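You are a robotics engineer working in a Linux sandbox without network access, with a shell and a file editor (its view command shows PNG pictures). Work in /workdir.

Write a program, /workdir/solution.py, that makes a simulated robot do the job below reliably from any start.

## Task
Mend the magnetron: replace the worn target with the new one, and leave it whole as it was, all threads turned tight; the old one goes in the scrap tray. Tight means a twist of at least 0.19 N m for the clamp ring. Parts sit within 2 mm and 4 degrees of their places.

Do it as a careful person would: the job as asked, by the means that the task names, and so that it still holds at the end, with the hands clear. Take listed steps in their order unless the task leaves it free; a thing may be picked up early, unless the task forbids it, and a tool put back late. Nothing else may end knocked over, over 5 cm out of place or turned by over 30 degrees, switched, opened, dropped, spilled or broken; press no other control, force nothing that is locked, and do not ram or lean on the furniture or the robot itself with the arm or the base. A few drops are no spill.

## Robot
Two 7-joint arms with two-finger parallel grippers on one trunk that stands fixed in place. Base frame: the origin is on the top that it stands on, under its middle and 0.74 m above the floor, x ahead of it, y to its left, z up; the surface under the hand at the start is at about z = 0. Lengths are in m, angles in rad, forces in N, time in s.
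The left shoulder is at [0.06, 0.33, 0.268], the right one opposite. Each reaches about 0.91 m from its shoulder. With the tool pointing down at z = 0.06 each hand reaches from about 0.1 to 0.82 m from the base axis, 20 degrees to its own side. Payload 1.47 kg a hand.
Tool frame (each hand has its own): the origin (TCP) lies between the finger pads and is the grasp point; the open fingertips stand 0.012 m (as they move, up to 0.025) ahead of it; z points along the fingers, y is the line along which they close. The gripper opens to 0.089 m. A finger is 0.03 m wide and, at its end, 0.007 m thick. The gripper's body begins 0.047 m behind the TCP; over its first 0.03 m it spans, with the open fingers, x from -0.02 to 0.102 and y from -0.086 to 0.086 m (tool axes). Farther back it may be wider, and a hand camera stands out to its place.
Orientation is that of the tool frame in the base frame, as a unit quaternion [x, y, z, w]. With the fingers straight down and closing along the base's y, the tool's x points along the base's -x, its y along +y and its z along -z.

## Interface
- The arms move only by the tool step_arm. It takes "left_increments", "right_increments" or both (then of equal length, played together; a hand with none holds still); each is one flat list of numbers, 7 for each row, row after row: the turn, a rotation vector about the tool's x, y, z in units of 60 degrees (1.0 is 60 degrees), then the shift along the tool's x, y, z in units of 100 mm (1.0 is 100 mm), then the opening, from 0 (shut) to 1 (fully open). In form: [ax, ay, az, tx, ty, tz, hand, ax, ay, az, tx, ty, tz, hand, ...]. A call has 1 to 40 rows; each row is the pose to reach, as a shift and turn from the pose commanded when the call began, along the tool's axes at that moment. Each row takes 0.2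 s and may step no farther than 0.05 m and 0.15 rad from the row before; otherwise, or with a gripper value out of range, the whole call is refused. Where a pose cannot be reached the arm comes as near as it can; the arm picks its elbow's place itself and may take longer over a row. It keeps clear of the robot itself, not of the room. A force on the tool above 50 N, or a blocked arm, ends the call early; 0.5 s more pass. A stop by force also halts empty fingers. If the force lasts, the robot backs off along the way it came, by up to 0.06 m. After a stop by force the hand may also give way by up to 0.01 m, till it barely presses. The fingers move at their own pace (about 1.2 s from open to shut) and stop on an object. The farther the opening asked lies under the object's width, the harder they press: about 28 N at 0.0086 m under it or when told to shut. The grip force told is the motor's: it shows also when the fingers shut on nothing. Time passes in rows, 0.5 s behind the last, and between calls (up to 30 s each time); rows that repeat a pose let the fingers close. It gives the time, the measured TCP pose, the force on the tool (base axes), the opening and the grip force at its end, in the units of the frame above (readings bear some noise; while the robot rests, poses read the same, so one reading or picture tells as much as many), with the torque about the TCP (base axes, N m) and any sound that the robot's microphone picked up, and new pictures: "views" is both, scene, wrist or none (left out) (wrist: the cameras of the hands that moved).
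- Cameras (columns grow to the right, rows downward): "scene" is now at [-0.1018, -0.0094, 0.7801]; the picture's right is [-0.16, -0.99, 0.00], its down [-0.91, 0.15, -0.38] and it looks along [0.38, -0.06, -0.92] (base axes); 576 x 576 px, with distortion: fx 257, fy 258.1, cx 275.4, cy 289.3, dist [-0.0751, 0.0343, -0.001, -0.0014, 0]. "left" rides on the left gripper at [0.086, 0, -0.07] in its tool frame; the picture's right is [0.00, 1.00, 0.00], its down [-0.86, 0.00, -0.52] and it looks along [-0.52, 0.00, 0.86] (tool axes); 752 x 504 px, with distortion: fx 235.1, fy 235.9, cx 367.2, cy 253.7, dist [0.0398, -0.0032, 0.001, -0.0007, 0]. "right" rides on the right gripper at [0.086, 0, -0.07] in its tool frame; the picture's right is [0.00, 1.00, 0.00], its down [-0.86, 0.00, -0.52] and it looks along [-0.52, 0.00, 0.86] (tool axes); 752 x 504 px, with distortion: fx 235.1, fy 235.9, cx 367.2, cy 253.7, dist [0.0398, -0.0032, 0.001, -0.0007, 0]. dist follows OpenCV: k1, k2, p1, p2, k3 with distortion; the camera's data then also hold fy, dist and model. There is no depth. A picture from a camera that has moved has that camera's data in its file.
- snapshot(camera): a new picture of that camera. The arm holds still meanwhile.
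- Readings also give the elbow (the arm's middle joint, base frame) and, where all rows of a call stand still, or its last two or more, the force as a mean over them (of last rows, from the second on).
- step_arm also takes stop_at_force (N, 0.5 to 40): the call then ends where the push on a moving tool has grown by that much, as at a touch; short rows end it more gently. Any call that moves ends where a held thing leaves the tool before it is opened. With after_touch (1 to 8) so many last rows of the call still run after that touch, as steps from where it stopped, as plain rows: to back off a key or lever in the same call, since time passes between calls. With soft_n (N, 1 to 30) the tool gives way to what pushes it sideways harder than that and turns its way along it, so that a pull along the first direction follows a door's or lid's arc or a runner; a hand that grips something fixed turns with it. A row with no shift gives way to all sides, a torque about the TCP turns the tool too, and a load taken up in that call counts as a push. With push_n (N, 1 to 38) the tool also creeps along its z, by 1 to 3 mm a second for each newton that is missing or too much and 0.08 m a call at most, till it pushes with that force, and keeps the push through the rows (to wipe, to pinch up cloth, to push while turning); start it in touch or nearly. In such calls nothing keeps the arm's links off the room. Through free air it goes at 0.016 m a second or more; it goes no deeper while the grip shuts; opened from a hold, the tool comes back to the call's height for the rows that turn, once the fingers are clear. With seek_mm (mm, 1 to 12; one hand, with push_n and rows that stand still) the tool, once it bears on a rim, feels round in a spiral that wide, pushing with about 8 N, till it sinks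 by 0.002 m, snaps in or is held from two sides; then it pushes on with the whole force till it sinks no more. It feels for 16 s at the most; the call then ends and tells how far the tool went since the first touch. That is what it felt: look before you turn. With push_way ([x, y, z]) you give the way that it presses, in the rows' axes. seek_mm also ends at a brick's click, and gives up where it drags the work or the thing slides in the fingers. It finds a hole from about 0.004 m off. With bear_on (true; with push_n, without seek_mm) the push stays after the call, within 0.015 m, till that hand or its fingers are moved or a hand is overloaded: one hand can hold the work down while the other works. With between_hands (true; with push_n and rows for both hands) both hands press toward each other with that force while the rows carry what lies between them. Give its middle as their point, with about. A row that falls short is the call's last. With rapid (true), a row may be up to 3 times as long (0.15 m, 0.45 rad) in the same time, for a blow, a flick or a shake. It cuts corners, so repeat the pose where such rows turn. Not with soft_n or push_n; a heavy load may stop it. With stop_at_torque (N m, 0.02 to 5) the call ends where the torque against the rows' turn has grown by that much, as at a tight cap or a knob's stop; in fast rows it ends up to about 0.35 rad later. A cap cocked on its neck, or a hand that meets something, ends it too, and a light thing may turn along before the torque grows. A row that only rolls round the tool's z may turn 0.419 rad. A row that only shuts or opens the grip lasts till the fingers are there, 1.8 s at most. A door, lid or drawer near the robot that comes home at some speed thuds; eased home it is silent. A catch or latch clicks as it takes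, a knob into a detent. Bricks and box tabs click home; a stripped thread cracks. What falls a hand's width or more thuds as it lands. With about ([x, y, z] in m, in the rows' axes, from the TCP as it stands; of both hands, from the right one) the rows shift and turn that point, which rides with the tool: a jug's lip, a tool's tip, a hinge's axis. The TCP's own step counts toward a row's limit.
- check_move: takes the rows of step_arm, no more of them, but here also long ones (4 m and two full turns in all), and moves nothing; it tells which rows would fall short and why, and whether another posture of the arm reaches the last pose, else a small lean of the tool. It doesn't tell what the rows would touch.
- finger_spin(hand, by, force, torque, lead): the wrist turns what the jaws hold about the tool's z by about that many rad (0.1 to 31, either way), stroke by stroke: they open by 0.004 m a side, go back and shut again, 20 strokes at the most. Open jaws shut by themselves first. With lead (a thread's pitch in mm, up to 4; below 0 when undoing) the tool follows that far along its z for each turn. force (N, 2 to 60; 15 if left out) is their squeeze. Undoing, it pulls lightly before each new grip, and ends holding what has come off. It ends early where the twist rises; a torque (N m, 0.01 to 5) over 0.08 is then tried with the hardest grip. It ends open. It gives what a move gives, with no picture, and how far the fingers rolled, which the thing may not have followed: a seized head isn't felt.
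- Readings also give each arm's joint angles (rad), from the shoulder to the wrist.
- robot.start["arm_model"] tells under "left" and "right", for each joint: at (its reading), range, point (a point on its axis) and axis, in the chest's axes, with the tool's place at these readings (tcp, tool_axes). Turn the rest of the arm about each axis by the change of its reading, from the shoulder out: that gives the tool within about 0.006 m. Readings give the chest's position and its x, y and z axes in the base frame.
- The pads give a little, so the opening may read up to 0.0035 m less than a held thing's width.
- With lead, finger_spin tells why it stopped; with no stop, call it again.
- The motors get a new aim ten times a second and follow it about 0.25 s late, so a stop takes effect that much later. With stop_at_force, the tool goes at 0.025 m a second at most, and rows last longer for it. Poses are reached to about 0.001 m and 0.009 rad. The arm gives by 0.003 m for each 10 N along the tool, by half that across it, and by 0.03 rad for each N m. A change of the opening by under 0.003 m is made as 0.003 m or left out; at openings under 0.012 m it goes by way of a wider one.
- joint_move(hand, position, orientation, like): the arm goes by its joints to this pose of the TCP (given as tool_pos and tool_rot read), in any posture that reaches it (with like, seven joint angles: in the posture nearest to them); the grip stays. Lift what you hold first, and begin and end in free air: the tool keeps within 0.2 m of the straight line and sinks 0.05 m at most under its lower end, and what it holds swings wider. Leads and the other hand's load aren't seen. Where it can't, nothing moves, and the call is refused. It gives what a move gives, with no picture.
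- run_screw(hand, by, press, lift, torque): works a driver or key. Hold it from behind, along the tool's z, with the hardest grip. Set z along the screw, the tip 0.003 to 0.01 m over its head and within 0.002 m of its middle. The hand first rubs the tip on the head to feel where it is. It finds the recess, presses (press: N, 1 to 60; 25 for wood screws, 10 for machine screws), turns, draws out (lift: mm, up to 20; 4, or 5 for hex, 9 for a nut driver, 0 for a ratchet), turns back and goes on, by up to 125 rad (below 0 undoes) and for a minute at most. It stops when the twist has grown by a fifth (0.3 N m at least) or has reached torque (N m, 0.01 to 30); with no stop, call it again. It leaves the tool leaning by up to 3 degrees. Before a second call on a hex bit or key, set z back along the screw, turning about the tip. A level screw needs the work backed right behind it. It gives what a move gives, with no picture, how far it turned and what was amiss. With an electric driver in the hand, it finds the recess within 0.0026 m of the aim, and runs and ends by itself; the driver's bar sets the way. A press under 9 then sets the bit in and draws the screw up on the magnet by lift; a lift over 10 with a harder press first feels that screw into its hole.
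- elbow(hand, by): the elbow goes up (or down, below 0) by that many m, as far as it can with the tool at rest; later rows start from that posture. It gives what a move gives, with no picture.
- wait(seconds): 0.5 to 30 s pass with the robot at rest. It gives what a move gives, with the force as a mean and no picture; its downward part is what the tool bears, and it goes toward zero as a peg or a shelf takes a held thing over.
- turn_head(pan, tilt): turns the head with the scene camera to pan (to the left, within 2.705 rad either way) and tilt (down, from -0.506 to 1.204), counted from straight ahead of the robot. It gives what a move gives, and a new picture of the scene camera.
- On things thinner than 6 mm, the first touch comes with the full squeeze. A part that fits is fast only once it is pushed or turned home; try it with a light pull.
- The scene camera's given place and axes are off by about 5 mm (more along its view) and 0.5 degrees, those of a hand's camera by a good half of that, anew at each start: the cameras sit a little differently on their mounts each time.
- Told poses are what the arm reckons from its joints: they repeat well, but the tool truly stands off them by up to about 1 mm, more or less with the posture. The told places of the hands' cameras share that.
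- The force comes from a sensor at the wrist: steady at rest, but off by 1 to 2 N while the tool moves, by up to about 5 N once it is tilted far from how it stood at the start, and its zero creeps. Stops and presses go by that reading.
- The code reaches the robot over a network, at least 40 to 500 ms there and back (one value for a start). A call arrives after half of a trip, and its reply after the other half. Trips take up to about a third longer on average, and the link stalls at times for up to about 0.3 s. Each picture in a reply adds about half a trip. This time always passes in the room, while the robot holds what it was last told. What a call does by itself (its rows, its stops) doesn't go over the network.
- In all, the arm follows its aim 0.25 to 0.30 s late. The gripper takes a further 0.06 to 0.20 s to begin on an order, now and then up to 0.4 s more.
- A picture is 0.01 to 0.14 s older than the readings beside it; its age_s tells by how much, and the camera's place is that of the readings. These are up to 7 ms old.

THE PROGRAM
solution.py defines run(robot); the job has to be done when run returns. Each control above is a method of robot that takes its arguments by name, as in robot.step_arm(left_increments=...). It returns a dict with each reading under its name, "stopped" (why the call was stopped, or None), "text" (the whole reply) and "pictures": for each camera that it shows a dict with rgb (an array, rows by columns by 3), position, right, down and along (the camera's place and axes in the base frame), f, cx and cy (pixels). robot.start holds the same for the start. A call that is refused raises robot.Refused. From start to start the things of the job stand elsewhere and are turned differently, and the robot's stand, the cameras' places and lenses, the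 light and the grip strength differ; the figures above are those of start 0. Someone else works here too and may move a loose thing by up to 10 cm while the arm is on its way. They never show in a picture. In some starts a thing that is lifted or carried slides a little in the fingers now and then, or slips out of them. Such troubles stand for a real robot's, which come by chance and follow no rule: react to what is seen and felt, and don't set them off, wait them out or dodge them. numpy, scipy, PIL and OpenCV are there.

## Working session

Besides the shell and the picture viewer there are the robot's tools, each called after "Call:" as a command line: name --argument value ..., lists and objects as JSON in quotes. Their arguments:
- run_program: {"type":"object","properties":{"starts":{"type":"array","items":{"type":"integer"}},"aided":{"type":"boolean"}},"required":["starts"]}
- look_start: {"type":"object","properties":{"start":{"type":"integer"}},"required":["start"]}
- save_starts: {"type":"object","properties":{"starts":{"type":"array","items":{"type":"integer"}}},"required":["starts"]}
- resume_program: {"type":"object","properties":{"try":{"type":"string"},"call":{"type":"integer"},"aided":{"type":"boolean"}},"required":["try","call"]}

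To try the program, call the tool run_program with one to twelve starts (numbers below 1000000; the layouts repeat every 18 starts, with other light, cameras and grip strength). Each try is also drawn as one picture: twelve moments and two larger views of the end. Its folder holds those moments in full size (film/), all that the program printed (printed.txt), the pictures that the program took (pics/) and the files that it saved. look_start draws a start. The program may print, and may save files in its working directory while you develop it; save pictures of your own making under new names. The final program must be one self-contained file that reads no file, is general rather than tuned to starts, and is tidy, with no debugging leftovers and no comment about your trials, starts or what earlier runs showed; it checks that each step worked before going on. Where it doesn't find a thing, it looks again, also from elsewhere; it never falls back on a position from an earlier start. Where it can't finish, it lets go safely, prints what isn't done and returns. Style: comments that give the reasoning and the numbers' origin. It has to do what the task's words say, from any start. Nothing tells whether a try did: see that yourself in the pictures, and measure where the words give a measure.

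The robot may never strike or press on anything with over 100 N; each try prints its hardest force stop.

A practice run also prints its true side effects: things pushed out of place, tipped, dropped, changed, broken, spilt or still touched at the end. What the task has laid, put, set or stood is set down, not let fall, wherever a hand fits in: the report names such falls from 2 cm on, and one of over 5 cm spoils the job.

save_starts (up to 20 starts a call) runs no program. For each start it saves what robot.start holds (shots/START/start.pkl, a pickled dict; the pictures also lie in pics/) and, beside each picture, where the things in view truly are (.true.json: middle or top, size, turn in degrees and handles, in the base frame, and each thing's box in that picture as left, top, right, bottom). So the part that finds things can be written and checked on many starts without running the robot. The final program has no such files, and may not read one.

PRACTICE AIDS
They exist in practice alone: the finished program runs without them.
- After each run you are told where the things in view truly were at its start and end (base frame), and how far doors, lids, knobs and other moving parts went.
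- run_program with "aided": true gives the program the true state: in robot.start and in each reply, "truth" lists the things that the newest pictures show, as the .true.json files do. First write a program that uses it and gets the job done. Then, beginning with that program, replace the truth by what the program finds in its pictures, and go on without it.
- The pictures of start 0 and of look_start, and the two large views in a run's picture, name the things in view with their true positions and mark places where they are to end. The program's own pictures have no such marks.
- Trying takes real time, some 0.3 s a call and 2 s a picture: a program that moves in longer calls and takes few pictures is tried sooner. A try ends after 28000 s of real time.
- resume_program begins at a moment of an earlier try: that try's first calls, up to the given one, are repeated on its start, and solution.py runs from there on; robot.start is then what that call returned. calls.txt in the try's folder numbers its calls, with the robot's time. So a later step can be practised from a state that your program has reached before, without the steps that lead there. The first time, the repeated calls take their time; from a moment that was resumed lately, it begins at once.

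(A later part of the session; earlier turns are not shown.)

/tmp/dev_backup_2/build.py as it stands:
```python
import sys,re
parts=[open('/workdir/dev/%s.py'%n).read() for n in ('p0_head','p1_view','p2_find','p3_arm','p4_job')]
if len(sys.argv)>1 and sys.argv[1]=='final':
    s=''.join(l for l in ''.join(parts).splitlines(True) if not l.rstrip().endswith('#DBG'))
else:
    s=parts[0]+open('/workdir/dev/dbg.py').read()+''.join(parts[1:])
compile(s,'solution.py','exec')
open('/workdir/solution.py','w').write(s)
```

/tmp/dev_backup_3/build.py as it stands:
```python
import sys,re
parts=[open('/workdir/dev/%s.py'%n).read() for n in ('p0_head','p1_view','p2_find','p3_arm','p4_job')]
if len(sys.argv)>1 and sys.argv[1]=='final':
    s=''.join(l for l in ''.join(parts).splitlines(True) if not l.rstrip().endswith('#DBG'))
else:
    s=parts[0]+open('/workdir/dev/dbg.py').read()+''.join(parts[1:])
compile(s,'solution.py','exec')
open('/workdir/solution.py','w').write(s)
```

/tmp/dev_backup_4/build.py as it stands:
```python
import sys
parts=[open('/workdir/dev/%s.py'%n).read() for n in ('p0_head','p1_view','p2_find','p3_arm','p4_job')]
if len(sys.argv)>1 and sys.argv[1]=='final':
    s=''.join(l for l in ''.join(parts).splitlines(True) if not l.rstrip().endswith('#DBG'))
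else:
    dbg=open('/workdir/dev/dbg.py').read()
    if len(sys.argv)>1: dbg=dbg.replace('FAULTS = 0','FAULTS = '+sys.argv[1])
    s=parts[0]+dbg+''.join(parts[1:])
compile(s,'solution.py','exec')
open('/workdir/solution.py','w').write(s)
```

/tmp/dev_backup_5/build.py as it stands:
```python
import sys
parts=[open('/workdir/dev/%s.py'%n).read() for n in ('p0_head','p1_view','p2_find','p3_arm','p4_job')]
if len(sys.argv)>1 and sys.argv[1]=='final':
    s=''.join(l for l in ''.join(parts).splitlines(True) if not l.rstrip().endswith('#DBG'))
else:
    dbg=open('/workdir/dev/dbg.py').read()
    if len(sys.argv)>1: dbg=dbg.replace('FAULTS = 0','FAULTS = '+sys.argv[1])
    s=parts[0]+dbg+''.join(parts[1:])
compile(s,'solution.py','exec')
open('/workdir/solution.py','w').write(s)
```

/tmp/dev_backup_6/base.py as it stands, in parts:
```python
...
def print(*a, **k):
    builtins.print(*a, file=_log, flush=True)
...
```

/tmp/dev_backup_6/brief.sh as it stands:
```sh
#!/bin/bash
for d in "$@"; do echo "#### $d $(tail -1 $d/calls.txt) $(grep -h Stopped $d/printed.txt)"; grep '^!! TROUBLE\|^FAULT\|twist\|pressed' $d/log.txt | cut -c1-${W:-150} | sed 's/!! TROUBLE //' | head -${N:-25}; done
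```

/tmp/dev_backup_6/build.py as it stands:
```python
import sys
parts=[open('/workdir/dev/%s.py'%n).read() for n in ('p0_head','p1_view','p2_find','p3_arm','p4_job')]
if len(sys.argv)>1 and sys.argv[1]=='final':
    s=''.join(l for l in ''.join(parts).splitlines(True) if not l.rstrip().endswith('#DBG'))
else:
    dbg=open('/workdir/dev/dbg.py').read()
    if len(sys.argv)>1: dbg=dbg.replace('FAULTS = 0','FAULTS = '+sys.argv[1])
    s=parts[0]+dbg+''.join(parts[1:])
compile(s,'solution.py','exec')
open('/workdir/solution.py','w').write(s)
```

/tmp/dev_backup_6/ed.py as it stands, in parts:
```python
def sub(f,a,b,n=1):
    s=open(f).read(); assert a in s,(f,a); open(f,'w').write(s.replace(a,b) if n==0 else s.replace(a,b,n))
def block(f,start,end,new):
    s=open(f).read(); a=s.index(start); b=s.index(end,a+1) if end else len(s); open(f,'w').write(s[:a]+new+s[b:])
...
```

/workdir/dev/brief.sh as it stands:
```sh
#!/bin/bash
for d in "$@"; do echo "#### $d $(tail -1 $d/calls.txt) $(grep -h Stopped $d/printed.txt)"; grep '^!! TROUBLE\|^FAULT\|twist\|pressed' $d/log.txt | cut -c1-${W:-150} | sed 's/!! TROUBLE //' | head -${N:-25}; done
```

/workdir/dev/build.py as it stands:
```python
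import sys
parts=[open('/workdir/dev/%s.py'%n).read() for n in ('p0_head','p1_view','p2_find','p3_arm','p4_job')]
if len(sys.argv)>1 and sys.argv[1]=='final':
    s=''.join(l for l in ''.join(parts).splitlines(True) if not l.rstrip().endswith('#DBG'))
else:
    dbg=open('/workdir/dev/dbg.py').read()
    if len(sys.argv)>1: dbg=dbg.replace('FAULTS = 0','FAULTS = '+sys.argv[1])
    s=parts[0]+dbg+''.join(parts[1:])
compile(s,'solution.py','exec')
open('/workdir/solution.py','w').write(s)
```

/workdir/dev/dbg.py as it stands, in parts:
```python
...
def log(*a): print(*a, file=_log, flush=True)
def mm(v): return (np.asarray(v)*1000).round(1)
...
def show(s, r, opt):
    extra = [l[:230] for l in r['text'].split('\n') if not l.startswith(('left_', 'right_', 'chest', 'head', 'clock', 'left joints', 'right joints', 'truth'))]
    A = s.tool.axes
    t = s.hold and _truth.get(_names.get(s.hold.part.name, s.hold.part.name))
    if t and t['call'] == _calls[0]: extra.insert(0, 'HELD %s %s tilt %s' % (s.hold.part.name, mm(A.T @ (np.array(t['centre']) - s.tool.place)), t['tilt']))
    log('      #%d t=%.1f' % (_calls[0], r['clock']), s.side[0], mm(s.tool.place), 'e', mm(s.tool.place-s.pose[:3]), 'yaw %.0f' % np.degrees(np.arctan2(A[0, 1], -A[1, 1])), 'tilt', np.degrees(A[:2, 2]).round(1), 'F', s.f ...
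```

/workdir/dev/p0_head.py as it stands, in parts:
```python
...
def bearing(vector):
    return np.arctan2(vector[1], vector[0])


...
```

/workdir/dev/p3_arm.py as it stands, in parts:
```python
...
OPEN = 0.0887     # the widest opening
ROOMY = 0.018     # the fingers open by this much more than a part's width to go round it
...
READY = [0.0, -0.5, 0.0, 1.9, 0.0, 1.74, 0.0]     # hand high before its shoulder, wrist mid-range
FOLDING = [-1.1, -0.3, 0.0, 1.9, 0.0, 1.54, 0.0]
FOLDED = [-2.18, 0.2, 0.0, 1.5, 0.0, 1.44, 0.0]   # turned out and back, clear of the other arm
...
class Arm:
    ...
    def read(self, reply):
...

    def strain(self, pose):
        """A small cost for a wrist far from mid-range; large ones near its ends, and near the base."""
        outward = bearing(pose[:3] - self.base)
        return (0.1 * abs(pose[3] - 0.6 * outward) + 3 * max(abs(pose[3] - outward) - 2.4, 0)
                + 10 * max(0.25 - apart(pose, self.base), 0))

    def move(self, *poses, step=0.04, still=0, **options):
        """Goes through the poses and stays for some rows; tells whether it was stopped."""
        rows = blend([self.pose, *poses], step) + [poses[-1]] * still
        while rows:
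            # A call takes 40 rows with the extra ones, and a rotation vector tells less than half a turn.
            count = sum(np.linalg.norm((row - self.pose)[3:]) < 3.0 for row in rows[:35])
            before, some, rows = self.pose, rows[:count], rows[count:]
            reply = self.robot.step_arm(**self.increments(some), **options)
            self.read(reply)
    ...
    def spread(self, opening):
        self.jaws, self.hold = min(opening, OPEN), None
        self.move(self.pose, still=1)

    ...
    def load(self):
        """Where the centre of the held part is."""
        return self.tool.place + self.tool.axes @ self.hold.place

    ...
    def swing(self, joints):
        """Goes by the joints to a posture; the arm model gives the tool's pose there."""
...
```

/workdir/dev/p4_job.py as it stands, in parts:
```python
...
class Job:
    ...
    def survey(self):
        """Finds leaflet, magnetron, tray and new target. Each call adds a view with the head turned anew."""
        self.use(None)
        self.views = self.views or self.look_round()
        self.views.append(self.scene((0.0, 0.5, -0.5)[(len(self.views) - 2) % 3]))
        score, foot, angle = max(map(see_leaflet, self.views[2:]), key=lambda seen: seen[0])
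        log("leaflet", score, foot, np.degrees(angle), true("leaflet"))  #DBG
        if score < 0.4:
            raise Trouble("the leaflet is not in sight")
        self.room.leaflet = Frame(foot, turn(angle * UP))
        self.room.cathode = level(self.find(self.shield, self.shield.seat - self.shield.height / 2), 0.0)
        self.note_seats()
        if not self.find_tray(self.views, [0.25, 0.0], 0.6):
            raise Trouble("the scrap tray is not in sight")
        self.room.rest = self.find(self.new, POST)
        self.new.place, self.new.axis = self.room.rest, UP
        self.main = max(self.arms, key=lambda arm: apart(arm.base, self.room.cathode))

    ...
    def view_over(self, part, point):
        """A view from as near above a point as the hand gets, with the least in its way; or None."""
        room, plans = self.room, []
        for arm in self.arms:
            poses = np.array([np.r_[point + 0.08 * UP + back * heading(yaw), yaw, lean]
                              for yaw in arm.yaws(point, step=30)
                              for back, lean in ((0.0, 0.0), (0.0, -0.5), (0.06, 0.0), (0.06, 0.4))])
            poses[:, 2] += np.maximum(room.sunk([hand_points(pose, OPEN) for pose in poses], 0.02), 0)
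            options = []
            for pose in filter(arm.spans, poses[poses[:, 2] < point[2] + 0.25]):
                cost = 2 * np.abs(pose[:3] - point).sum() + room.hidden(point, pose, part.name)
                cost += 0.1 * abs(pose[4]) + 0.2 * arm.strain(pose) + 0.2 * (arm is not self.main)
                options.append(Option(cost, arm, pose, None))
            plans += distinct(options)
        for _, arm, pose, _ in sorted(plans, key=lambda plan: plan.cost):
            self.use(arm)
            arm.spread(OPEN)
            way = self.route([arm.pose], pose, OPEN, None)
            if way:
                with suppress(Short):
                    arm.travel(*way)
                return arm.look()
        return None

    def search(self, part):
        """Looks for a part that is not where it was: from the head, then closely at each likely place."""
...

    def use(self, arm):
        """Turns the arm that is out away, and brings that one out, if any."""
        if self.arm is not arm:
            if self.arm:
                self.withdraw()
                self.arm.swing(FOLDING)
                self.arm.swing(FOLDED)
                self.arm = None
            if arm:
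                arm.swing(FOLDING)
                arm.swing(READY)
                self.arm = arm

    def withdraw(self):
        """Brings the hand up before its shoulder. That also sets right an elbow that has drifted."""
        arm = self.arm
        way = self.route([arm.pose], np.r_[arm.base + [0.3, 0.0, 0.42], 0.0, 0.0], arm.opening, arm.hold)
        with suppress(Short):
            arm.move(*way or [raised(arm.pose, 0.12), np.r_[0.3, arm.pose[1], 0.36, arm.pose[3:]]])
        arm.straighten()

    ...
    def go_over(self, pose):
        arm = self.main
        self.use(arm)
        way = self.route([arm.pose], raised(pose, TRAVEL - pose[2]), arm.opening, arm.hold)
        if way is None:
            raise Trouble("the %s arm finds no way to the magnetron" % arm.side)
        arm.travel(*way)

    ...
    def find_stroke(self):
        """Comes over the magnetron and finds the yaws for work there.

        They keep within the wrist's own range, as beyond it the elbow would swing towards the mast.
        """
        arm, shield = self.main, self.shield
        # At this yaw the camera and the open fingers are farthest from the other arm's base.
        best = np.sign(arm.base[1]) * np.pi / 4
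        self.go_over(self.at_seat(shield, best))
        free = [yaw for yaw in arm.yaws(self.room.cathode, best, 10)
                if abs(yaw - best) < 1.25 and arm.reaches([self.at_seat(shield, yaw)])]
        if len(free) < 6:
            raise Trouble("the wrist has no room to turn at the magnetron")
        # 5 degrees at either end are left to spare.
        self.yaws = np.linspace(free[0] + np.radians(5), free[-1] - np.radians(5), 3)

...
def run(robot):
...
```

```bash
cd /workdir && sed -n '/== flipped/,/== back/p' runs/028_start48/log.txt | sed 's/ e \[[^]]*\]//; s/ F \[.*{/ {/; s/ J \[.*//' | cut -c1-150; python3 dev/build.py 1
```

```text
== flipped [ 1.421 -0.859 -1.016  1.916  2.852 -1.651 -2.676]
      check 2 [0.36 0.33 0.42 0.   0.  ] every row is in reach
      #22 t=46.6 l [360.5 329.9 419.4] yaw -0 tilt [0.1 0.2] F [ 0.4 -0.2  0.2] Tz 0.01 op 0.0887 0.0 
      #23 t=51.9 l [365.8 330.4 438.3] yaw 0 tilt [0.  0.1] {'swing': [-0.016, -0.501, 0.01, 1.901, 0.003, 1.742, -0.007]}
== back [-0.016 -0.501  0.01   1.901  0.003  1.742 -0.007]
== flipped [-0.075 -0.4    0.044  1.951 -3.012 -1.604  2.964]
      check 2 [0.36 0.33 0.42 0.   0.  ] every row is in reach
      #32 t=67.4 l [360.  330.3 419.6] yaw -0 tilt [-0.1  0. ] F [ 0.3 -0.2  0.3] Tz 0.0 op 0.0887 0.0 
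      #33 t=73.4 l [365.9 330.5 438.4] yaw 0 tilt [0.3 0.2] {'swing': [-0.021, -0.504, 0.014, 1.904, 0.003, 1.737, -0.009]}
== back [-0.021 -0.504  0.014  1.904  0.003  1.737 -0.009]
== flipped [ 1.429 -0.857 -1.014  1.915  2.85  -1.656 -2.674]
      check 2 [ 0.36 -0.33  0.42  0.    0.  ] every row is in reach
      #49 t=102.0 r [ 360.5 -329.8  420.1] yaw 0 tilt [-0.1 -0.2] F [ 0.1 -0.3  0.1] Tz -0.01 op 0.0887 0.0 
      #50 t=107.0 r [ 366.6 -329.7  437.8] yaw -0 tilt [0.1 0.1] {'swing': [-0.017, -0.501, 0.01, 1.901, 0.007, 1.738, -0.005]}
== back [-0.017 -0.501  0.01   1.901  0.007  1.738 -0.005]
== flipped [-0.075 -0.4    0.045  1.951 -3.012 -1.604  2.967]
      check 2 [ 0.36 -0.33  0.42  0.    0.  ] every row is in reach
      #59 t=122.3 r [ 359.8 -329.   420.2] yaw 0 tilt [0.1 0.1] F [ 0.  -0.1  0.4] Tz -0.01 op 0.0887 0.1 
      #60 t=127.3 r [ 366.1 -329.3  438.2] yaw 0 tilt [0.1 0. ] {'swing': [0.009, -0.501, -0.003, 1.901, -0.002, 1.74, 0.003]}
== back [ 0.009 -0.501 -0.003  1.901 -0.002  1.74   0.003]
```

Call:
run_program --starts '[48,41,62,43,45,47]' --aided true

```text
start 48: the program ran to its end; ended at 674 s after 351 calls; force stops 0; side effects: none; picture: runs/029_start48/film.png
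truly, at the start (base frame, m): new target middle [0.273, -0.355, 0.023], turned -93.0 degrees; clamp ring middle [0.15, -0.2, 0.121], turned -90.0 degrees; ground shield middle [0.15, -0.2, 0.11], turned -90.0 degrees; worn target middle [0.15, -0.2, 0.123], turned -90.0 degrees; scrap top [0.19, 0.04, 0.004], turned -90.0 degrees; leaflet middle [0.467, -0.257, 0.133], turned -100.0 degrees; target rest middle [0.27, -0.355, 0.009], turned -93.0 degrees; vacuum fitting middle [0.552, 0.244, 0.02], turned -93.0 degrees; scrap tray middle [0.19, 0.04, 0.011], turned -90.0 degrees; swab tub middle [0.548, 0.338, 0.069], turned -93.0 degrees
truly, at the end (base frame, m): new target middle [0.15, -0.2, 0.123], turned -14.0 degrees; clamp ring middle [0.15, -0.2, 0.121], turned 167.0 degrees; ground shield middle [0.15, -0.2, 0.11], turned -91.0 degrees; worn target middle [0.194, 0.048, 0.009], turned -45.0 degrees; scrap top [0.19, 0.04, 0.004], turned -90.0 degrees; swab tub middle [0.548, 0.338, 0.069], turned -93.0 degrees

start 41: the program ran to its end; ended at 922 s after 589 calls; force stops 0; side effects: none; picture: runs/029_start41/film.png
truly, at the start (base frame, m): new target middle [0.212, -0.032, 0.023], turned -84.0 degrees; clamp ring middle [0.15, 0.2, 0.121], turned -90.0 degrees; ground shield middle [0.15, 0.2, 0.11], turned -90.0 degrees; worn target middle [0.15, 0.2, 0.123], turned -90.0 degrees; scrap top [0.19, 0.44, 0.004], turned -90.0 degrees; leaflet middle [0.439, 0.277, 0.133], turned -76.0 degrees; scrap tray middle [0.19, 0.44, 0.011], turned -90.0 degrees; vacuum fitting middle [0.552, 0.644, 0.02], turned -93.0 degrees; swab tub middle [0.548, 0.738, 0.069], turned -93.0 degrees; target rest middle [0.209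, -0.032, 0.009], turned -84.0 degrees
truly, at the end (base frame, m): new target middle [0.15, 0.2, 0.123], turned -157.0 degrees; clamp ring middle [0.15, 0.2, 0.121], turned -134.0 degrees; ground shield middle [0.15, 0.2, 0.11], turned -43.0 degrees; worn target middle [0.202, 0.46, 0.009], turned -30.0 degrees; scrap top [0.19, 0.44, 0.004], turned -90.0 degrees

start 62: the program ran to its end; ended at 978 s after 456 calls; force stops 0; side effects: none; picture: runs/029_start62/film.png
truly, at the start (base frame, m): new target middle [0.236, -0.433, 0.023], turned -70.0 degrees; clamp ring middle [0.15, -0.2, 0.121], turned -90.0 degrees; ground shield middle [0.15, -0.2, 0.11], turned -90.0 degrees; worn target middle [0.15, -0.2, 0.123], turned -90.0 degrees; scrap top [0.19, 0.04, 0.004], turned -90.0 degrees; leaflet middle [0.467, -0.305, 0.133], turned -98.0 degrees; scrap tray middle [0.19, 0.04, 0.011], turned -90.0 degrees; target rest middle [0.233, -0.434, 0.009], turned -70.0 degrees
truly, at the end (base frame, m): new target middle [0.15, -0.2, 0.123], turned 79.0 degrees; clamp ring middle [0.15, -0.2, 0.121], turned -106.0 degrees; ground shield middle [0.15, -0.2, 0.11], turned -91.0 degrees; worn target middle [0.187, 0.043, 0.009], turned -45.0 degrees; scrap top [0.19, 0.04, 0.004], turned -90.0 degrees; swab tub middle [0.548, 0.338, 0.069], turned -93.0 degrees

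start 43: the program ran to its end; ended at 855 s after 524 calls; force stops 0; side effects: none; picture: runs/029_start43/film.png
truly, at the start (base frame, m): new target middle [0.2, 0.036, 0.023], turned -78.0 degrees; clamp ring middle [0.15, 0.2, 0.121], turned -90.0 degrees; ground shield middle [0.15, 0.2, 0.11], turned -90.0 degrees; worn target middle [0.15, 0.2, 0.123], turned -90.0 degrees; scrap top [0.19, 0.44, 0.004], turned -90.0 degrees; leaflet middle [0.439, 0.278, 0.133], turned -100.0 degrees; vacuum fitting middle [0.552, 0.644, 0.02], turned -93.0 degrees; swab tub middle [0.548, 0.738, 0.069], turned -93.0 degrees; target rest middle [0.198, 0.035, 0.009], turned -78.0 degrees; scrap tray middle [0.19, 0.44, 0.011], turned -90.0 degrees
truly, at the end (base frame, m): new target middle [0.15, 0.2, 0.123], turned -154.0 degrees; clamp ring middle [0.15, 0.2, 0.121], turned -123.0 degrees; ground shield middle [0.15, 0.2, 0.11], turned -76.0 degrees; worn target middle [0.202, 0.461, 0.009], turned -30.0 degrees; scrap top [0.19, 0.44, 0.004], turned -90.0 degrees

start 45: the program ran to its end; ended at 1116 s after 706 calls; force stops 0; side effects: none; picture: runs/029_start45/film.png
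truly, at the start (base frame, m): new target middle [0.184, 0.054, 0.023], turned -75.0 degrees; clamp ring middle [0.15, 0.2, 0.121], turned -90.0 degrees; ground shield middle [0.15, 0.2, 0.11], turned -90.0 degrees; worn target middle [0.15, 0.2, 0.123], turned -90.0 degrees; scrap top [0.19, 0.44, 0.004], turned -90.0 degrees; leaflet middle [0.406, 0.26, 0.133], turned -101.0 degrees; scrap tray middle [0.19, 0.44, 0.011], turned -90.0 degrees; target rest middle [0.181, 0.053, 0.009], turned -75.0 degrees
truly, at the end (base frame, m): new target middle [0.15, 0.2, 0.123], turned -7.0 degrees; clamp ring middle [0.15, 0.2, 0.121], turned -114.0 degrees; ground shield middle [0.15, 0.2, 0.11], turned -89.0 degrees; worn target middle [0.197, 0.461, 0.009], turned -42.0 degrees; scrap top [0.19, 0.44, 0.004], turned -90.0 degrees

start 47: the program ran to its end; ended at 761 s after 405 calls; force stops 0; side effects: none; picture: runs/029_start47/film.png
truly, at the start (base frame, m): new target middle [0.155, -0.049, 0.023], turned -65.0 degrees; clamp ring middle [0.15, 0.2, 0.121], turned -90.0 degrees; ground shield middle [0.15, 0.2, 0.11], turned -90.0 degrees; worn target middle [0.15, 0.2, 0.123], turned -90.0 degrees; scrap top [0.19, 0.44, 0.004], turned -90.0 degrees; leaflet middle [0.419, 0.253, 0.133], turned -96.0 degrees; scrap tray middle [0.19, 0.44, 0.011], turned -90.0 degrees; swab tub middle [0.548, 0.738, 0.069], turned -93.0 degrees; vacuum fitting middle [0.552, 0.644, 0.02], turned -93.0 degrees; target rest middle [0.153, -0.05, 0.009], turned -65.0 degrees
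truly, at the end (base frame, m): new target middle [0.15, 0.2, 0.123], turned -136.0 degrees; clamp ring middle [0.15, 0.2, 0.121], turned -110.0 degrees; ground shield middle [0.15, 0.2, 0.11], turned -90.0 degrees; worn target middle [0.2, 0.466, 0.009], turned -56.0 degrees; scrap top [0.19, 0.442, 0.004], turned -90.0 degrees
```

```bash
cd /workdir; N=16 dev/brief.sh runs/029*; grep -c 'would fall short' runs/029*/log.txt; grep -h 'blocked' runs/029*/log.txt | cut -c1-300
```

```text
#### runs/029_start41 589 922.1 s joint_move 
FAULT shield at [254.9 129.9 138.4]
Lost('the shield slipped out of the fingers') TRUE@0 [0.15, 0.041, 0.029] yaw 123.0 tilt 90
Trouble('the shield has been moved') 
Lost('the clamp ring is not where it was') TRUE@0 [0.262, 0.197, 0.009] yaw -65.0 tilt 0
   twist 0.3 TRUE@0 [0.15, 0.2, 0.121] yaw -134.0 tilt 0
   pressed [-0.7 -4.2 15.4] True
#### runs/029_start43 524 855.2 s joint_move 
FAULT shield at [187.4 158.2 187.5]
Lost('the shield slipped out of the fingers') TRUE@-1 [0.15, 0.2, 0.127] yaw -90.0 tilt 0
   twist 0.29 TRUE@0 [0.15, 0.2, 0.121] yaw -123.0 tilt 0
   pressed [-0.8 -1.8 12. ] True
#### runs/029_start45 706 1116.4 s joint_move 
FAULT worn target at [240.  306.6 136.6]
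Lost('the worn target slipped out of the fingers') TRUE@0 [0.239, 0.307, 0.005] yaw -72.0 tilt 0
Lost('the new target slipped out of the fingers') TRUE@0 [0.16, 0.095, 0.01] yaw -117.0 tilt 18
Lost('the new target slipped out of the fingers') TRUE@0 [0.203, -0.01, 0.005] yaw -150.0 tilt 0
Lost('the new target slipped out of the fingers') TRUE@0 [0.194, 0.02, 0.013] yaw 112.0 tilt 0
   twist 0.29 TRUE@0 [0.15, 0.2, 0.121] yaw -114.0 tilt 0
   pressed [ 1.1 -3.5 15.1] True
#### runs/029_start47 405 760.5 s joint_move 
FAULT worn target at [200.2 260.8 152.6]
Lost('the worn target slipped out of the fingers') TRUE@0 [0.219, 0.289, 0.009] yaw -86.0 tilt 14
   twist 0.29 TRUE@0 [0.15, 0.2, 0.121] yaw -110.0 tilt 0
   pressed [-0.7 -7.4 18.7] True
#### runs/029_start48 351 674.0 s joint_move 
FAULT clamp ring at [ 182.1 -164.2  170.4]
Lost('the clamp ring slipped out of the fingers') TRUE@0 [0.249, -0.108, 0.024] yaw 131.0 tilt 50
   twist 0.3 TRUE@0 [0.15, -0.2, 0.121] yaw 167.0 tilt 0
   pressed [ 0.2  0.9 11.6] True
#### runs/029_start62 456 977.6 s joint_move 
FAULT clamp ring at [ 288.  -118.8  106.8]
Lost('the clamp ring slipped out of the fingers') TRUE@0 [0.29, -0.105, 0.009] yaw -177.0 tilt 0
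Trouble('the new target is out of reach') 
Lost('the clamp ring is not where it was') TRUE@0 [0.266, -0.087, 0.009] yaw -162.0 tilt 0
   twist 0.29 TRUE@0 [0.15, -0.2, 0.121] yaw -106.0 tilt 0
   pressed [-0.7  8.1 22. ] True
runs/029_start41/log.txt:112
runs/029_start43/log.txt:114
runs/029_start45/log.txt:112
runs/029_start47/log.txt:2
runs/029_start48/log.txt:0
runs/029_start62/log.txt:6
      #84 t=178.6 l [ 149.4 -199.9  138.2] e [-0.1  0.2 -9.5] yaw 80 tilt [ 0.2 -0.1] F [-0.4  1.7  0. ] Tz 0.02 op 0.0484 25.8 {'stop_at_force': 4} J [-0.71  1.89  0.77  2.3 ] HELD clamp ring [ 0.   0.5 16.2] tilt 0 stops so far: 1 stopped in row 4 (left hand): the arm was blocked; the commanded po
      #109 t=246.5 l [ 149.6 -200.3  137.7] e [  0.1  -0.2 -11.7] yaw 80 tilt [0. 0.] F [-0.1  1.4 -0.2] Tz -0.01 op 0.0484 26.1 {'stop_at_force': 4} J [-0.72  1.9   0.77  2.3 ] HELD clamp ring [ 0.4  0.3 14.7] tilt 0 stops so far: 2 stopped in row 3 (left hand): the arm was blocked; the commanded p
      #110 t=248.8 l [ 149.7 -200.3  137.7] e [0.1 0.  0. ] yaw 80 tilt [0. 0.] F [-0.4  0.1 -0.1] Tz 0.01 op 0.0596 0.1  J [-0.72  1.9   0.77  2.3 ] stops so far: 3 stopped in row 2 (left hand): the arm was blocked (arm near the robot's body); the commanded pose is now the measured one
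```

```bash
cd /workdir && cat > /tmp/fk.py <<'EOF'
import pickle,glob,numpy as np,cv2
from scipy.optimize import least_squares
np.set_printoptions(precision=3,suppress=True)
s=pickle.load(open(sorted(glob.glob('/workdir/shots/*/start.pkl'))[0],'rb'))
turn=lambda v: cv2.Rodrigues(np.asarray(v,float))[0]
def fk(side,joints):
    m=s['arm_model'][side]; T,sh=np.eye(3),np.zeros(3); pts=[]
    for a,at,p,ax in zip(joints,m['at'],m['point'],m['axis']):
        pv=T@p+sh; st=turn(T@ax*(a-at)); pts.append(pv+[0,0,0.268]); T,sh=st@T,st@(sh-pv)+pv
    return np.array(pts),T@m['tcp']+sh+[0,0,0.268],T@np.transpose(m['tool_axes'])
def solve(side,odd,tcp):
    def f(x):
        j=[odd[0],x[0],odd[1],x[1],odd[2],x[2],odd[3]]; p,t,A=fk(side,j); return np.r_[t-tcp,0.2*A[:2,2]]
    best=min((least_squares(f,[a,1.5,1.2]) for a in(-.5,.5)),key=lambda r:r.cost); x=best.x
    j=np.array([odd[0],x[0],odd[1],x[1],odd[2],x[2],odd[3]]); return j,fk(side,j)[0]
if __name__=='__main__':
  for side,odd,tcp in(('left',[-0.71,1.89,0.77,2.3],[.15,-.2,.138]),('right',[-0.83,2.08,0.62,1.52],[.15,.2,.126]),('right',[0.47,0.9,-0.04,2.79],[.15,.2,.138])):
    j,p=solve(side,odd,np.array(tcp)); print(side,j); print(p[2:5])
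EOF
python3 /tmp/fk.py; grep -n 'would fall short' runs/029_start43/log.txt | sed -n '1p;2p;20p;50p;100p;114p' | cut -c1-260; sed -n '/#1[2-9] \|#2[0-9] \|#3[0-3] /p' runs/029_start62/log.txt | sed 's/ e \[[^]]*\]//; s/ tilt.* J / J /' | cut -c1-150
```

```text
left [-0.71  -0.732  1.89   1.859  0.77   1.14   2.3  ]
[[-0.088  0.202  0.486]
 [-0.065  0.157  0.475]
 [ 0.101 -0.139  0.384]]
right [-0.83  -0.608  2.08   1.876  0.62   1.035  1.52 ]
[[-0.053 -0.207  0.509]
 [-0.033 -0.16   0.494]
 [ 0.109  0.137  0.373]]
right [ 0.47   0.26   0.9    2.113 -0.04   0.756  2.79 ]
[[ 0.127 -0.296  0.551]
 [ 0.137 -0.245  0.543]
 [ 0.172  0.066  0.383]]
112:      check 5 [ 0.365 -0.043  0.028 -0.524  0.524] right hand would fall short: row 1, 2, 3, 4, 5 (row 1: the arm would meet the robot's body; short by 0.075 m and 0.768 rad; another posture of the arm
113:      check 5 [ 0.356 -0.036  0.028  2.356  0.524] right hand would fall short: row 1, 2, 3, 4, 5 (row 1: the arm would meet the robot's body; short by 0.065 m and 1.03 rad; another posture of the arm 
250:      check 9 [ 0.192  0.438  0.023  0.785 -0.25 ] right hand would fall short: row 6, 7, 8, 9 (row 6: the arm would meet the other arm; short by 0.098 m and 0.0 rad; no clear posture reaches the last 
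286:      check 9 [0.183 0.419 0.023 3.403 0.25 ] right hand would fall short: row 5, 6, 7, 8, 9 (row 5: the arm is stretched; short by 0.006 m and 0.035 rad; no clear posture reaches the last pose fr
350:      check 9 [0.183 0.419 0.023 3.403 0.25 ] right hand would fall short: row 5, 6, 7, 8, 9 (row 5: the arm is stretched; short by 0.05 m and 0.436 rad; no clear posture reaches the last pose fro
384:      check 6 [0.202 0.46  0.022 0.524 0.   ] left hand would fall short: row 2, 3, 4, 5, 6 (row 2: the arm would meet the robot's body; short by 0.077 m and 0.297 rad; another posture of the arm 
      #12 t=33.2 l [236.6 672.9 384.3] yaw 63 J [-1.13  0.02  0.01  0.  ]
      #13 t=36.3 l [366.3 330.8 438.3] yaw 0 J [-0.  0.  0. -0.]
      #15 t=40.7 l [ 150.7 -196.8  189.9] yaw 45 J [-0.71  1.88  0.62  1.77]
      #28 t=48.5 l [ 151.1 -197.8  180.4] yaw -20 J [-0.83  2.08  0.46  0.74]
      #29 t=49.6 l [ 151.2 -197.7  180.3] yaw -20 J [-0.83  2.08  0.46  0.74]
      #30 t=53.8 l [ 150.6 -197.2  180. ] yaw 80 J [-0.66  1.78  0.75  2.3 ]
      #31 t=55.0 l [ 150.6 -197.2  180. ] yaw 80 J [-0.66  1.78  0.75  2.3 ]
      #32 t=57.6 l [ 150.  -200.3  184.8] yaw 30 J [-0.74  1.92  0.6   1.52]
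      #33 t=59.5 l [ 150.  -200.3  184.7] yaw 30 J [-0.74  1.92  0.6   1.52]
```

```bash
cd /workdir && cat > /tmp/e.py <<'EOF'
exec(open('/workdir/dev/ed.py').read())
block(p3,"    def strain(self, pose):","    def move(self",'''    def strain(self, pose):
        """A small cost for a wrist far from mid-range, and a large one near its ends."""
        outward = bearing(pose[:3] - self.base)
        return 0.1 * abs(pose[3] - 0.6 * outward) + 3 * max(abs(pose[3] - outward) - 2.4, 0)

    def facing(self, place):
        """The READY posture, turned towards a place by the first joint, which counts inwards."""
        inward = -np.sign(self.base[1]) * bearing(place - self.base)
        return [float(np.clip(inward, FOLDING[0], 1.4)), *READY[1:]]

''')
block(p4,"    def use(self, arm):","    def withdraw(self):",'''    def stow(self):
        """Turns the arm that is out away."""
        if self.arm:
            self.withdraw()
            self.arm.swing(FOLDING)
            self.arm.swing(FOLDED)
            self.arm = None

    def use(self, arm, place):
        """Has that arm out, in a fresh posture that faces the place.

        What an arm reaches depends on the posture that it starts from. Steered round by its tool
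        alone, it would also twist at the shoulder and lean its elbow towards the mast.
        """
        posture = arm.facing(place)
        if self.arm is not arm:
            self.stow()
            arm.swing(FOLDING)
            self.arm = arm
            arm.swing(READY)
        elif not np.allclose(arm.joints[1:], READY[1:], atol=0.1):
            self.withdraw()
        if abs(arm.joints[0] - posture[0]) > 0.1:
            arm.swing(posture)

''')
sub(p4,"self.use(None)","self.stow()",0)
sub(p4,"""            self.use(arm)
            arm.spread(OPEN)
""","""            self.use(arm, point)
            arm.spread(OPEN)
""")
sub(p4,"""        if self.arm:
            self.withdraw()   # what an arm reaches depends on the posture that it starts from
""","")
sub(p4,"""            self.use(arm)
            arm.spread(hold.width + ROOMY)
""","""            self.use(arm, part.place)
            arm.spread(hold.width + ROOMY)
""")
sub(p4,"""        arm = self.main
        self.use(arm)
""","""        arm = self.main
        if not arm.hold:
            self.use(arm, pose[:3])
""")
sub(p4,"""        They keep within the wrist's own range, as beyond it the elbow would swing towards the mast.
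""","""        They keep within the wrist's own range, as beyond it the elbow would have to swing.
""")
sub('/workdir/dev/dbg.py',"np.round(np.array(r[s.side+'_joint angles'])[[0,2,4,6]],2)","np.round(r[s.side+'_joint angles'],2), 'E', mm(r[s.side+'_elbow']).round()")
EOF
python3 /tmp/e.py && python3 dev/build.py final && python3 dev/lint.py && grep -n 'self.use(\|self.stow' dev/p4_job.py; python3 dev/build.py 1
cat > dev/t_post.py <<'EOF'
"""Least distance of the upper arm and forearm from the mast's axis in each step of each run."""
import re,sys,glob,numpy as np
sys.path.insert(0,'/tmp'); exec(open('/workdir/dev/fk.py').read().split("if __name__")[0])
for d in sys.argv[1:]:
    rows=[]
    for l in open(d+'/log.txt'):
        m=re.search(r"#(\d+) t=\S+ ([lr]) .* J \[([^\]]*)\]",l)
        if m:
            j=[float(x) for x in m[3].split()]; p,t,A=fk('left' if m[2]=='l' else 'right',j)
            line=np.vstack([np.linspace(p[1],p[3],10),np.linspace(p[3],p[4],15)])
            rows.append((np.hypot(line[:,0]+0.09,line[:,1]).min(),int(m[1]),m[2],j))
    J=np.array([r[3] for r in rows]); w=min(rows)
    print(d,'mast %.3f at #%d %s'%w[:3],'|J3| %.2f |J5| %.2f |J7| %.2f J1 %.2f..%.2f'%(*np.abs(J[:,[2,4,6]]).max(0),J[:,0].min(),J[:,0].max()),
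          'short',open(d+'/log.txt').read().count('would fall short'),'blocked',open(d+'/log.txt').read().count('blocked'))
EOF
cp /tmp/fk.py dev/fk.py
```

```text
undefined []
unused []
self? []
long []
60:        self.stow()
138:            self.use(arm, point)
171:        self.stow()
267:            self.stow()
359:            self.use(arm, part.place)
464:            self.use(arm, pose[:3])
```

Call:
run_program --starts '[62,43,64,54,49,56]' --aided true

```text
start 62: the program ran to its end; ended at 954 s after 432 calls; force stops 0; side effects: none; picture: runs/030_start62/film.png
truly, at the start (base frame, m): new target middle [0.236, -0.433, 0.023], turned -70.0 degrees; clamp ring middle [0.15, -0.2, 0.121], turned -90.0 degrees; ground shield middle [0.15, -0.2, 0.11], turned -90.0 degrees; worn target middle [0.15, -0.2, 0.123], turned -90.0 degrees; scrap top [0.19, 0.04, 0.004], turned -90.0 degrees; leaflet middle [0.467, -0.305, 0.133], turned -98.0 degrees; scrap tray middle [0.19, 0.04, 0.011], turned -90.0 degrees; target rest middle [0.233, -0.434, 0.009], turned -70.0 degrees
truly, at the end (base frame, m): new target middle [0.15, -0.2, 0.123], turned 79.0 degrees; clamp ring middle [0.15, -0.2, 0.121], turned -142.0 degrees; ground shield middle [0.15, -0.2, 0.11], turned -91.0 degrees; worn target middle [0.186, 0.044, 0.009], turned -45.0 degrees; scrap top [0.19, 0.04, 0.004], turned -90.0 degrees; swab tub middle [0.548, 0.338, 0.069], turned -93.0 degrees

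start 43: the program ran to its end; ended at 856 s after 434 calls; force stops 0; side effects: none; picture: runs/030_start43/film.png
truly, at the start (base frame, m): new target middle [0.2, 0.036, 0.023], turned -78.0 degrees; clamp ring middle [0.15, 0.2, 0.121], turned -90.0 degrees; ground shield middle [0.15, 0.2, 0.11], turned -90.0 degrees; worn target middle [0.15, 0.2, 0.123], turned -90.0 degrees; scrap top [0.19, 0.44, 0.004], turned -90.0 degrees; leaflet middle [0.439, 0.278, 0.133], turned -100.0 degrees; vacuum fitting middle [0.552, 0.644, 0.02], turned -93.0 degrees; swab tub middle [0.548, 0.738, 0.069], turned -93.0 degrees; target rest middle [0.198, 0.035, 0.009], turned -78.0 degrees; scrap tray middle [0.19, 0.44, 0.011], turned -90.0 degrees
truly, at the end (base frame, m): new target middle [0.15, 0.2, 0.123], turned -152.0 degrees; clamp ring middle [0.15, 0.2, 0.121], turned -113.0 degrees; ground shield middle [0.15, 0.2, 0.11], turned 139.0 degrees; worn target middle [0.202, 0.46, 0.009], turned -30.0 degrees; scrap top [0.19, 0.44, 0.004], turned -90.0 degrees

start 64: the program ran to its end; ended at 1316 s after 649 calls; force stops 0; side effects: none; picture: runs/030_start64/film.png
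truly, at the start (base frame, m): new target middle [0.097, -0.215, 0.023], turned -122.0 degrees; clamp ring middle [0.15, 0.0, 0.121], turned -90.0 degrees; ground shield middle [0.15, 0.0, 0.11], turned -90.0 degrees; worn target middle [0.15, 0.0, 0.123], turned -90.0 degrees; scrap top [0.19, 0.24, 0.004], turned -90.0 degrees; leaflet middle [0.492, -0.118, 0.133], turned -91.0 degrees; scrap tray middle [0.19, 0.24, 0.011], turned -90.0 degrees
truly, at the end (base frame, m): new target middle [0.15, 0.0, 0.123], turned 22.0 degrees; clamp ring middle [0.15, 0.0, 0.121], turned 175.0 degrees; ground shield middle [0.15, 0.0, 0.11], turned 118.0 degrees; worn target middle [0.19, 0.244, 0.009], turned -135.0 degrees; scrap top [0.19, 0.24, 0.004], turned -90.0 degrees

start 54: the program ran to its end; ended at 716 s after 370 calls; force stops 0; side effects: none; picture: runs/030_start54/film.png
truly, at the start (base frame, m): new target middle [0.273, -0.216, 0.023], turned -113.0 degrees; clamp ring middle [0.15, -0.1, 0.121], turned -90.0 degrees; ground shield middle [0.15, -0.1, 0.11], turned -90.0 degrees; worn target middle [0.15, -0.1, 0.123], turned -90.0 degrees; scrap top [0.19, 0.14, 0.004], turned -90.0 degrees; leaflet middle [0.487, -0.003, 0.133], turned -85.0 degrees; target rest middle [0.27, -0.215, 0.009], turned -113.0 degrees; scrap tray middle [0.19, 0.14, 0.011], turned -90.0 degrees
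truly, at the end (base frame, m): new target middle [0.15, -0.1, 0.123], turned -38.0 degrees; clamp ring middle [0.15, -0.1, 0.121], turned -110.0 degrees; ground shield middle [0.15, -0.1, 0.11], turned -91.0 degrees; worn target middle [0.198, 0.148, 0.009], turned -45.0 degrees; scrap top [0.19, 0.14, 0.004], turned -90.0 degrees; swab tub middle [0.548, 0.438, 0.069], turned -93.0 degrees

start 49: the program ran to its end; ended at 869 s after 467 calls; force stops 0; side effects: none; picture: runs/030_start49/film.png
truly, at the start (base frame, m): new target middle [0.16, 0.031, 0.023], turned -62.0 degrees; clamp ring middle [0.15, 0.2, 0.121], turned -90.0 degrees; ground shield middle [0.15, 0.2, 0.11], turned -90.0 degrees; worn target middle [0.15, 0.2, 0.123], turned -90.0 degrees; scrap top [0.19, 0.44, 0.004], turned -90.0 degrees; leaflet middle [0.463, 0.3, 0.133], turned -95.0 degrees; vacuum fitting middle [0.552, 0.644, 0.02], turned -93.0 degrees; swab tub middle [0.548, 0.738, 0.069], turned -93.0 degrees; scrap tray middle [0.19, 0.44, 0.011], turned -90.0 degrees; target rest middle [0.158, 0.03, 0.009], turned -62.0 degrees
truly, at the end (base frame, m): new target middle [0.15, 0.2, 0.123], turned -136.0 degrees; clamp ring middle [0.15, 0.2, 0.121], turned -146.0 degrees; ground shield middle [0.15, 0.2, 0.11], turned -90.0 degrees; worn target middle [0.198, 0.467, 0.009], turned -31.0 degrees; scrap top [0.19, 0.443, 0.004], turned -90.0 degrees

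start 56: the program ran to its end; ended at 1030 s after 528 calls; force stops 0; side effects: none; picture: runs/030_start56/film.png
truly, at the start (base frame, m): new target middle [0.219, -0.363, 0.023], turned -56.0 degrees; clamp ring middle [0.15, -0.2, 0.121], turned -90.0 degrees; ground shield middle [0.15, -0.2, 0.11], turned -90.0 degrees; worn target middle [0.15, -0.2, 0.123], turned -90.0 degrees; scrap top [0.19, 0.04, 0.004], turned -90.0 degrees; leaflet middle [0.476, -0.313, 0.133], turned -98.0 degrees; target rest middle [0.216, -0.365, 0.009], turned -56.0 degrees; scrap tray middle [0.19, 0.04, 0.011], turned -90.0 degrees
truly, at the end (base frame, m): new target middle [0.15, -0.2, 0.123], turned 64.0 degrees; clamp ring middle [0.15, -0.2, 0.121], turned -136.0 degrees; ground shield middle [0.15, -0.2, 0.11], turned -91.0 degrees; worn target middle [0.185, 0.044, 0.009], turned 143.0 degrees; scrap top [0.19, 0.041, 0.004], turned -90.0 degrees; swab tub middle [0.548, 0.338, 0.069], turned -93.0 degrees
```

```bash
cd /workdir; N=16 W=130 dev/brief.sh runs/030*; python3 dev/t_post.py runs/030*
```

```text
#### runs/030_start43 433 855.5 s joint_move 
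FAULT shield at [187.2 157.9 186.5]
Lost('the shield slipped out of the fingers') TRUE@-1 [0.15, 0.2, 0.126] yaw -90.0 tilt 0
   twist 0.31 TRUE@0 [0.15, 0.2, 0.121] yaw -113.0 tilt 0
   pressed [ -1.3 -13.3  42.4] False
#### runs/030_start49 467 868.5 s joint_move 
FAULT clamp ring at [180.7 162.9 170.3]
Lost('the clamp ring slipped out of the fingers') TRUE@0 [0.224, 0.039, 0.009] yaw -64.0 tilt 0
Lost('the clamp ring slipped out of the fingers') TRUE@0 [0.221, 0.043, 0.009] yaw -63.0 tilt 0
Lost('the clamp ring slipped out of the fingers') TRUE@0 [0.339, -0.14, 0.009] yaw -80.0 tilt 0
   twist 0.31 TRUE@0 [0.15, 0.2, 0.121] yaw -146.0 tilt 0
   pressed [-1.6 -7.  23.2] True
#### runs/030_start54 370 716.2 s joint_move 
FAULT shield at [168.8 -97.6 186.8]
Lost('the shield slipped out of the fingers') TRUE@0 [0.15, -0.1, 0.111] yaw -90.0 tilt 0
   twist 0.29 TRUE@0 [0.15, -0.1, 0.121] yaw -110.0 tilt 0
   pressed [-1.9 15.5 41.2] False
#### runs/030_start56 528 1030.2 s joint_move 
FAULT worn target at [ 160.4 -128.   151.3]
Lost('the worn target slipped out of the fingers') TRUE@0 [0.203, -0.053, 0.005] yaw -52.0 tilt 0
Lost('the worn target is not where it was') TRUE@0 [0.267, -0.097, 0.005] yaw -52.0 tilt 0
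Short('the left arm falls short') 
Trouble('the new target is out of reach') 
   twist 0.32 TRUE@0 [0.15, -0.2, 0.121] yaw -136.0 tilt 0
   pressed [-1.8  6.8 22.1] True
#### runs/030_start62 432 954.1 s joint_move 
FAULT clamp ring at [ 288.  -118.8  106.9]
Lost('the clamp ring slipped out of the fingers') TRUE@0 [0.284, -0.118, 0.009] yaw -168.0 tilt 0
Trouble('the new target is out of reach') 
   twist 0.31 TRUE@0 [0.15, -0.2, 0.121] yaw -142.0 tilt 0
   pressed [ 0.2  6.3 21.3] True
#### runs/030_start64 649 1316.0 s joint_move 
FAULT shield at [215.3 -80.2 160.5]
Lost('the shield slipped out of the fingers') TRUE@0 [0.304, -0.159, 0.029] yaw -88.0 tilt 90
Lost('the clamp ring slipped out of the fingers') TRUE@0 [0.371, 0.004, 0.013] yaw -48.0 tilt 175
Trouble('the new target is out of reach') 
Lost('the new target is not where it was') TRUE@0 [0.188, -0.179, 0.005] yaw 115.0 tilt 0
Lost('the new target slipped out of the fingers') TRUE@0 [0.19, -0.186, 0.005] yaw 105.0 tilt 0
   twist 0.3 TRUE@0 [0.15, 0.0, 0.121] yaw 175.0 tilt 0
Lost('the shield slipped out of the fingers') TRUE@0 [0.257, -0.144, 0.025] yaw 52.0 tilt 0
   pressed [ 0.5  4.4 19.3] True
runs/030_start43 mast 0.150 at #127 r |J3| 1.18 |J5| 3.01 |J7| 2.99 J1 -2.12..1.77 short 10 blocked 0
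runs/030_start49 mast 0.206 at #81 r |J3| 1.27 |J5| 1.26 |J7| 2.89 J1 -2.13..1.35 short 2 blocked 0
runs/030_start54 mast 0.204 at #77 l |J3| 0.64 |J5| 0.44 |J7| 2.79 J1 -2.13..1.35 short 0 blocked 0
runs/030_start56 mast 0.199 at #375 l |J3| 0.63 |J5| 0.45 |J7| 2.86 J1 -2.13..1.48 short 48 blocked 0
runs/030_start62 mast 0.196 at #252 l |J3| 0.63 |J5| 0.45 |J7| 2.86 J1 -2.14..1.51 short 0 blocked 0
runs/030_start64 mast 0.131 at #121 l |J3| 2.33 |J5| 2.29 |J7| 2.65 J1 -2.13..2.94 short 27 blocked 0
```

```bash
cd /workdir && for k in 43 54; do echo "### $k"; grep -n 'heard' runs/030_start$k/log.txt | sed 's/ e \[[^]]*\]//; s/ J \[.*\] E \[[^]]*\]//' | cut -c1-220; n=$(grep -n 'pressed' runs/030_start$k/log.txt | cut -d: -f1); sed -n "$((n-45)),\$p" runs/030_start$k/log.txt | grep -v '#[0-9]* t=' ; done; n=$(grep -n 'pressed' runs/030_start54/log.txt | cut -d: -f1); sed -n "$((n-22)),$((n))p" runs/030_start54/log.txt | sed 's/ e \[[^]]*\]//; s/ J \[.*\] E \[[^]]*\]//; s/yaw.*F/F/' | cut -c1-120
```

```text
### 43
70:      #58 t=106.0 r [150.  200.1 141.6] yaw -30 tilt [-0.  -0.1] F [ 0.  -0.3 -2.5] Tz 0.01 op 0.0577 27.7  HELD shield [ 0.   0.1 15.6] tilt 0 heard: pop
73:      #60 t=109.4 r [254.9  81.1 154.2] yaw 0 tilt [0.2 0.1] F [ 0.1 -0.5 -0.4] Tz 0.0 op 0.066 0.1  heard: thud
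493:      #407 t=816.5 r [151.3 202.8 159.1] yaw -30 tilt [ 0. -0.] F [0.4 1.  2.5] Tz 0.0 op 0.0319 1.4  heard: snap stopped in row 2 (right hand): the held thing left the tool; the commanded pose is now the measured on
   offered at [ 0.3 -0.1  1.3] TRUE@0 [0.15, 0.2, 0.111] yaw 141.0 tilt 0
   sought [ 0.1 -1.   1.3] [ 0.1  1.6 -1.4]
   measure shield 0.69 [151.3 199.  110.2] [-0.6 -0.8] TRUE@0 [0.15, 0.199, 0.111] yaw 139.0 tilt 1
   hold [ 0.4  0.  16.7] nominal [ 0.   0.  17.1]
   gap [ 1.1 -1.3  1.8]
   shield proud by 1.3
   pressed [ -1.3 -13.3  42.4] False
   shield proud by 0.3
      check 2 [ 0.36 -0.33  0.42  0.    0.  ] every row is in reach
### 54
70:      #58 t=104.8 l [149.3 -99.8 141.8] yaw 30 tilt [-0.1  0.2] F [ 0.1  0.2 -2. ] Tz -0.01 op 0.0576 28.3  HELD shield [ 0.5  0.6 15.8] tilt 0 heard: pop
423:      #345 t=682.0 l [ 150.1 -101.6  159.3] yaw 30 tilt [0. 0.] F [ 0.8 -0.7  2.2] Tz 0.02 op 0.0348 0.3  heard: snap stopped in row 2 (left hand): the held thing left the tool; the commanded pose is now the measured
   hold [-0.6  0.3 17.2] nominal [ 0.   0.  17.1]
   offered at [ 0.4 -0.4  1.2] TRUE@0 [0.15, -0.1, 0.111] yaw -91.0 tilt 0
   sought [0.2 0.8 1.4] [ 1.3 -2.  -0.9]
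   measure shield 0.66 [150.7 -99.2 110.1] [-1.1 -0.2] TRUE@0 [0.15, -0.099, 0.111] yaw -91.0 tilt 0
   hold [ 0.1  0.5 17. ] nominal [ 0.   0.  17.1]
   gap [0.9 0.7 1.4]
   shield proud by 1.4
   pressed [-1.9 15.5 41.2] False
   shield proud by 0.1
      check 2 [0.36 0.33 0.42 0.   0.  ] every row is in reach
      #339 t=673.1 l [ 149.9 -100.7  159.7] F [0.9 0.1 6.6] Tz 0.03 op 0.0411 0.0 
      #340 t=674.2 l [ 149.9 -100.8  159.6] F [0.6 0.8 8.4] Tz 0.03 op 0.0411 0.5 
      #341 t=675.3 l [ 149.9 -100.9  159.5] F [ 0.6  1.2 10.3] Tz 0.04 op 0.0417 1.2 
      #342 t=676.4 l [ 150.1 -101.1  159.4] F [ 0.4  2.  12.3] Tz 0.04 op 0.0417 1.6 
      #343 t=677.5 l [ 150.3 -101.3  159.3] F [ 0.2  2.9 14.3] Tz 0.04 op 0.042 2.8 
      #344 t=679.2 l [ 150.1 -101.9  159.2] F [ 0.2  3.2 16.2] Tz 0.01 op 0.0417 2.0 
      #345 t=682.0 l [ 150.1 -101.6  159.3] F [ 0.8 -0.7  2.2] Tz 0.02 op 0.0348 0.3  heard: snap stopped in row 2 (left
      #346 t=682.9 l [ 150.4 -101.8  158.2] F [-0.9  2.6 16.9] Tz 0.03 op 0.0428 3.7 
      #347 t=684.1 l [ 150.1 -100.9  159. ] F [-0.2  1.   2.8] Tz 0.03 op 0.036 0.1  stopped in row 2 (left hand): the h
      #348 t=686.1 l [ 150.1 -102.2  158.6] F [-1.9  5.6 19.4] Tz 0.03 op 0.0388 6.3 
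      #349 t=687.2 l [ 150.1 -102.2  158.6] F [-1.8  6.4 21.3] Tz 0.02 op 0.0388 6.5 
      #350 t=688.3 l [ 150.1 -102.2  158.6] F [-2.1  7.6 23.4] Tz 0.04 op 0.0388 6.5 
      #351 t=689.4 l [ 150.2 -102.3  158.6] F [-2.3  8.3 25.3] Tz 0.03 op 0.0388 6.8 
      #352 t=690.5 l [ 150.2 -102.4  158.5] F [-2.3  9.  27.3] Tz 0.04 op 0.0393 7.5 
      #353 t=691.6 l [ 150.3 -102.5  158.5] F [-2.6 10.1 29.4] Tz 0.03 op 0.0396 8.6 
      #354 t=692.7 l [ 150.3 -102.6  158.4] F [-2.6 10.7 31.3] Tz 0.04 op 0.0396 8.7 
      #355 t=693.8 l [ 150.4 -102.7  158.3] F [-2.9 11.8 33.4] Tz 0.03 op 0.0399 9.7 
      #356 t=694.9 l [ 150.4 -102.7  158.3] F [-2.9 11.6 33.5] Tz 0.02 op 0.0399 9.9 
      #357 t=696.0 l [ 150.4 -102.8  158.5] F [-3.1 12.7 35.4] Tz 0.03 op 0.0405 11.0 
      #358 t=697.1 l [ 150.4 -102.8  158.4] F [-1.6 13.7 37.5] Tz -0.02 op 0.0405 10.5 
      #359 t=698.2 l [ 150.4 -102.9  158.4] F [-1.6 14.6 39.2] Tz -0.02 op 0.0405 11.4 
      #360 t=699.3 l [ 150.5 -103.   158.3] F [-1.9 15.5 41.2] Tz -0.02 op 0.0408 11.9 
   pressed [-1.9 15.5 41.2] False
```

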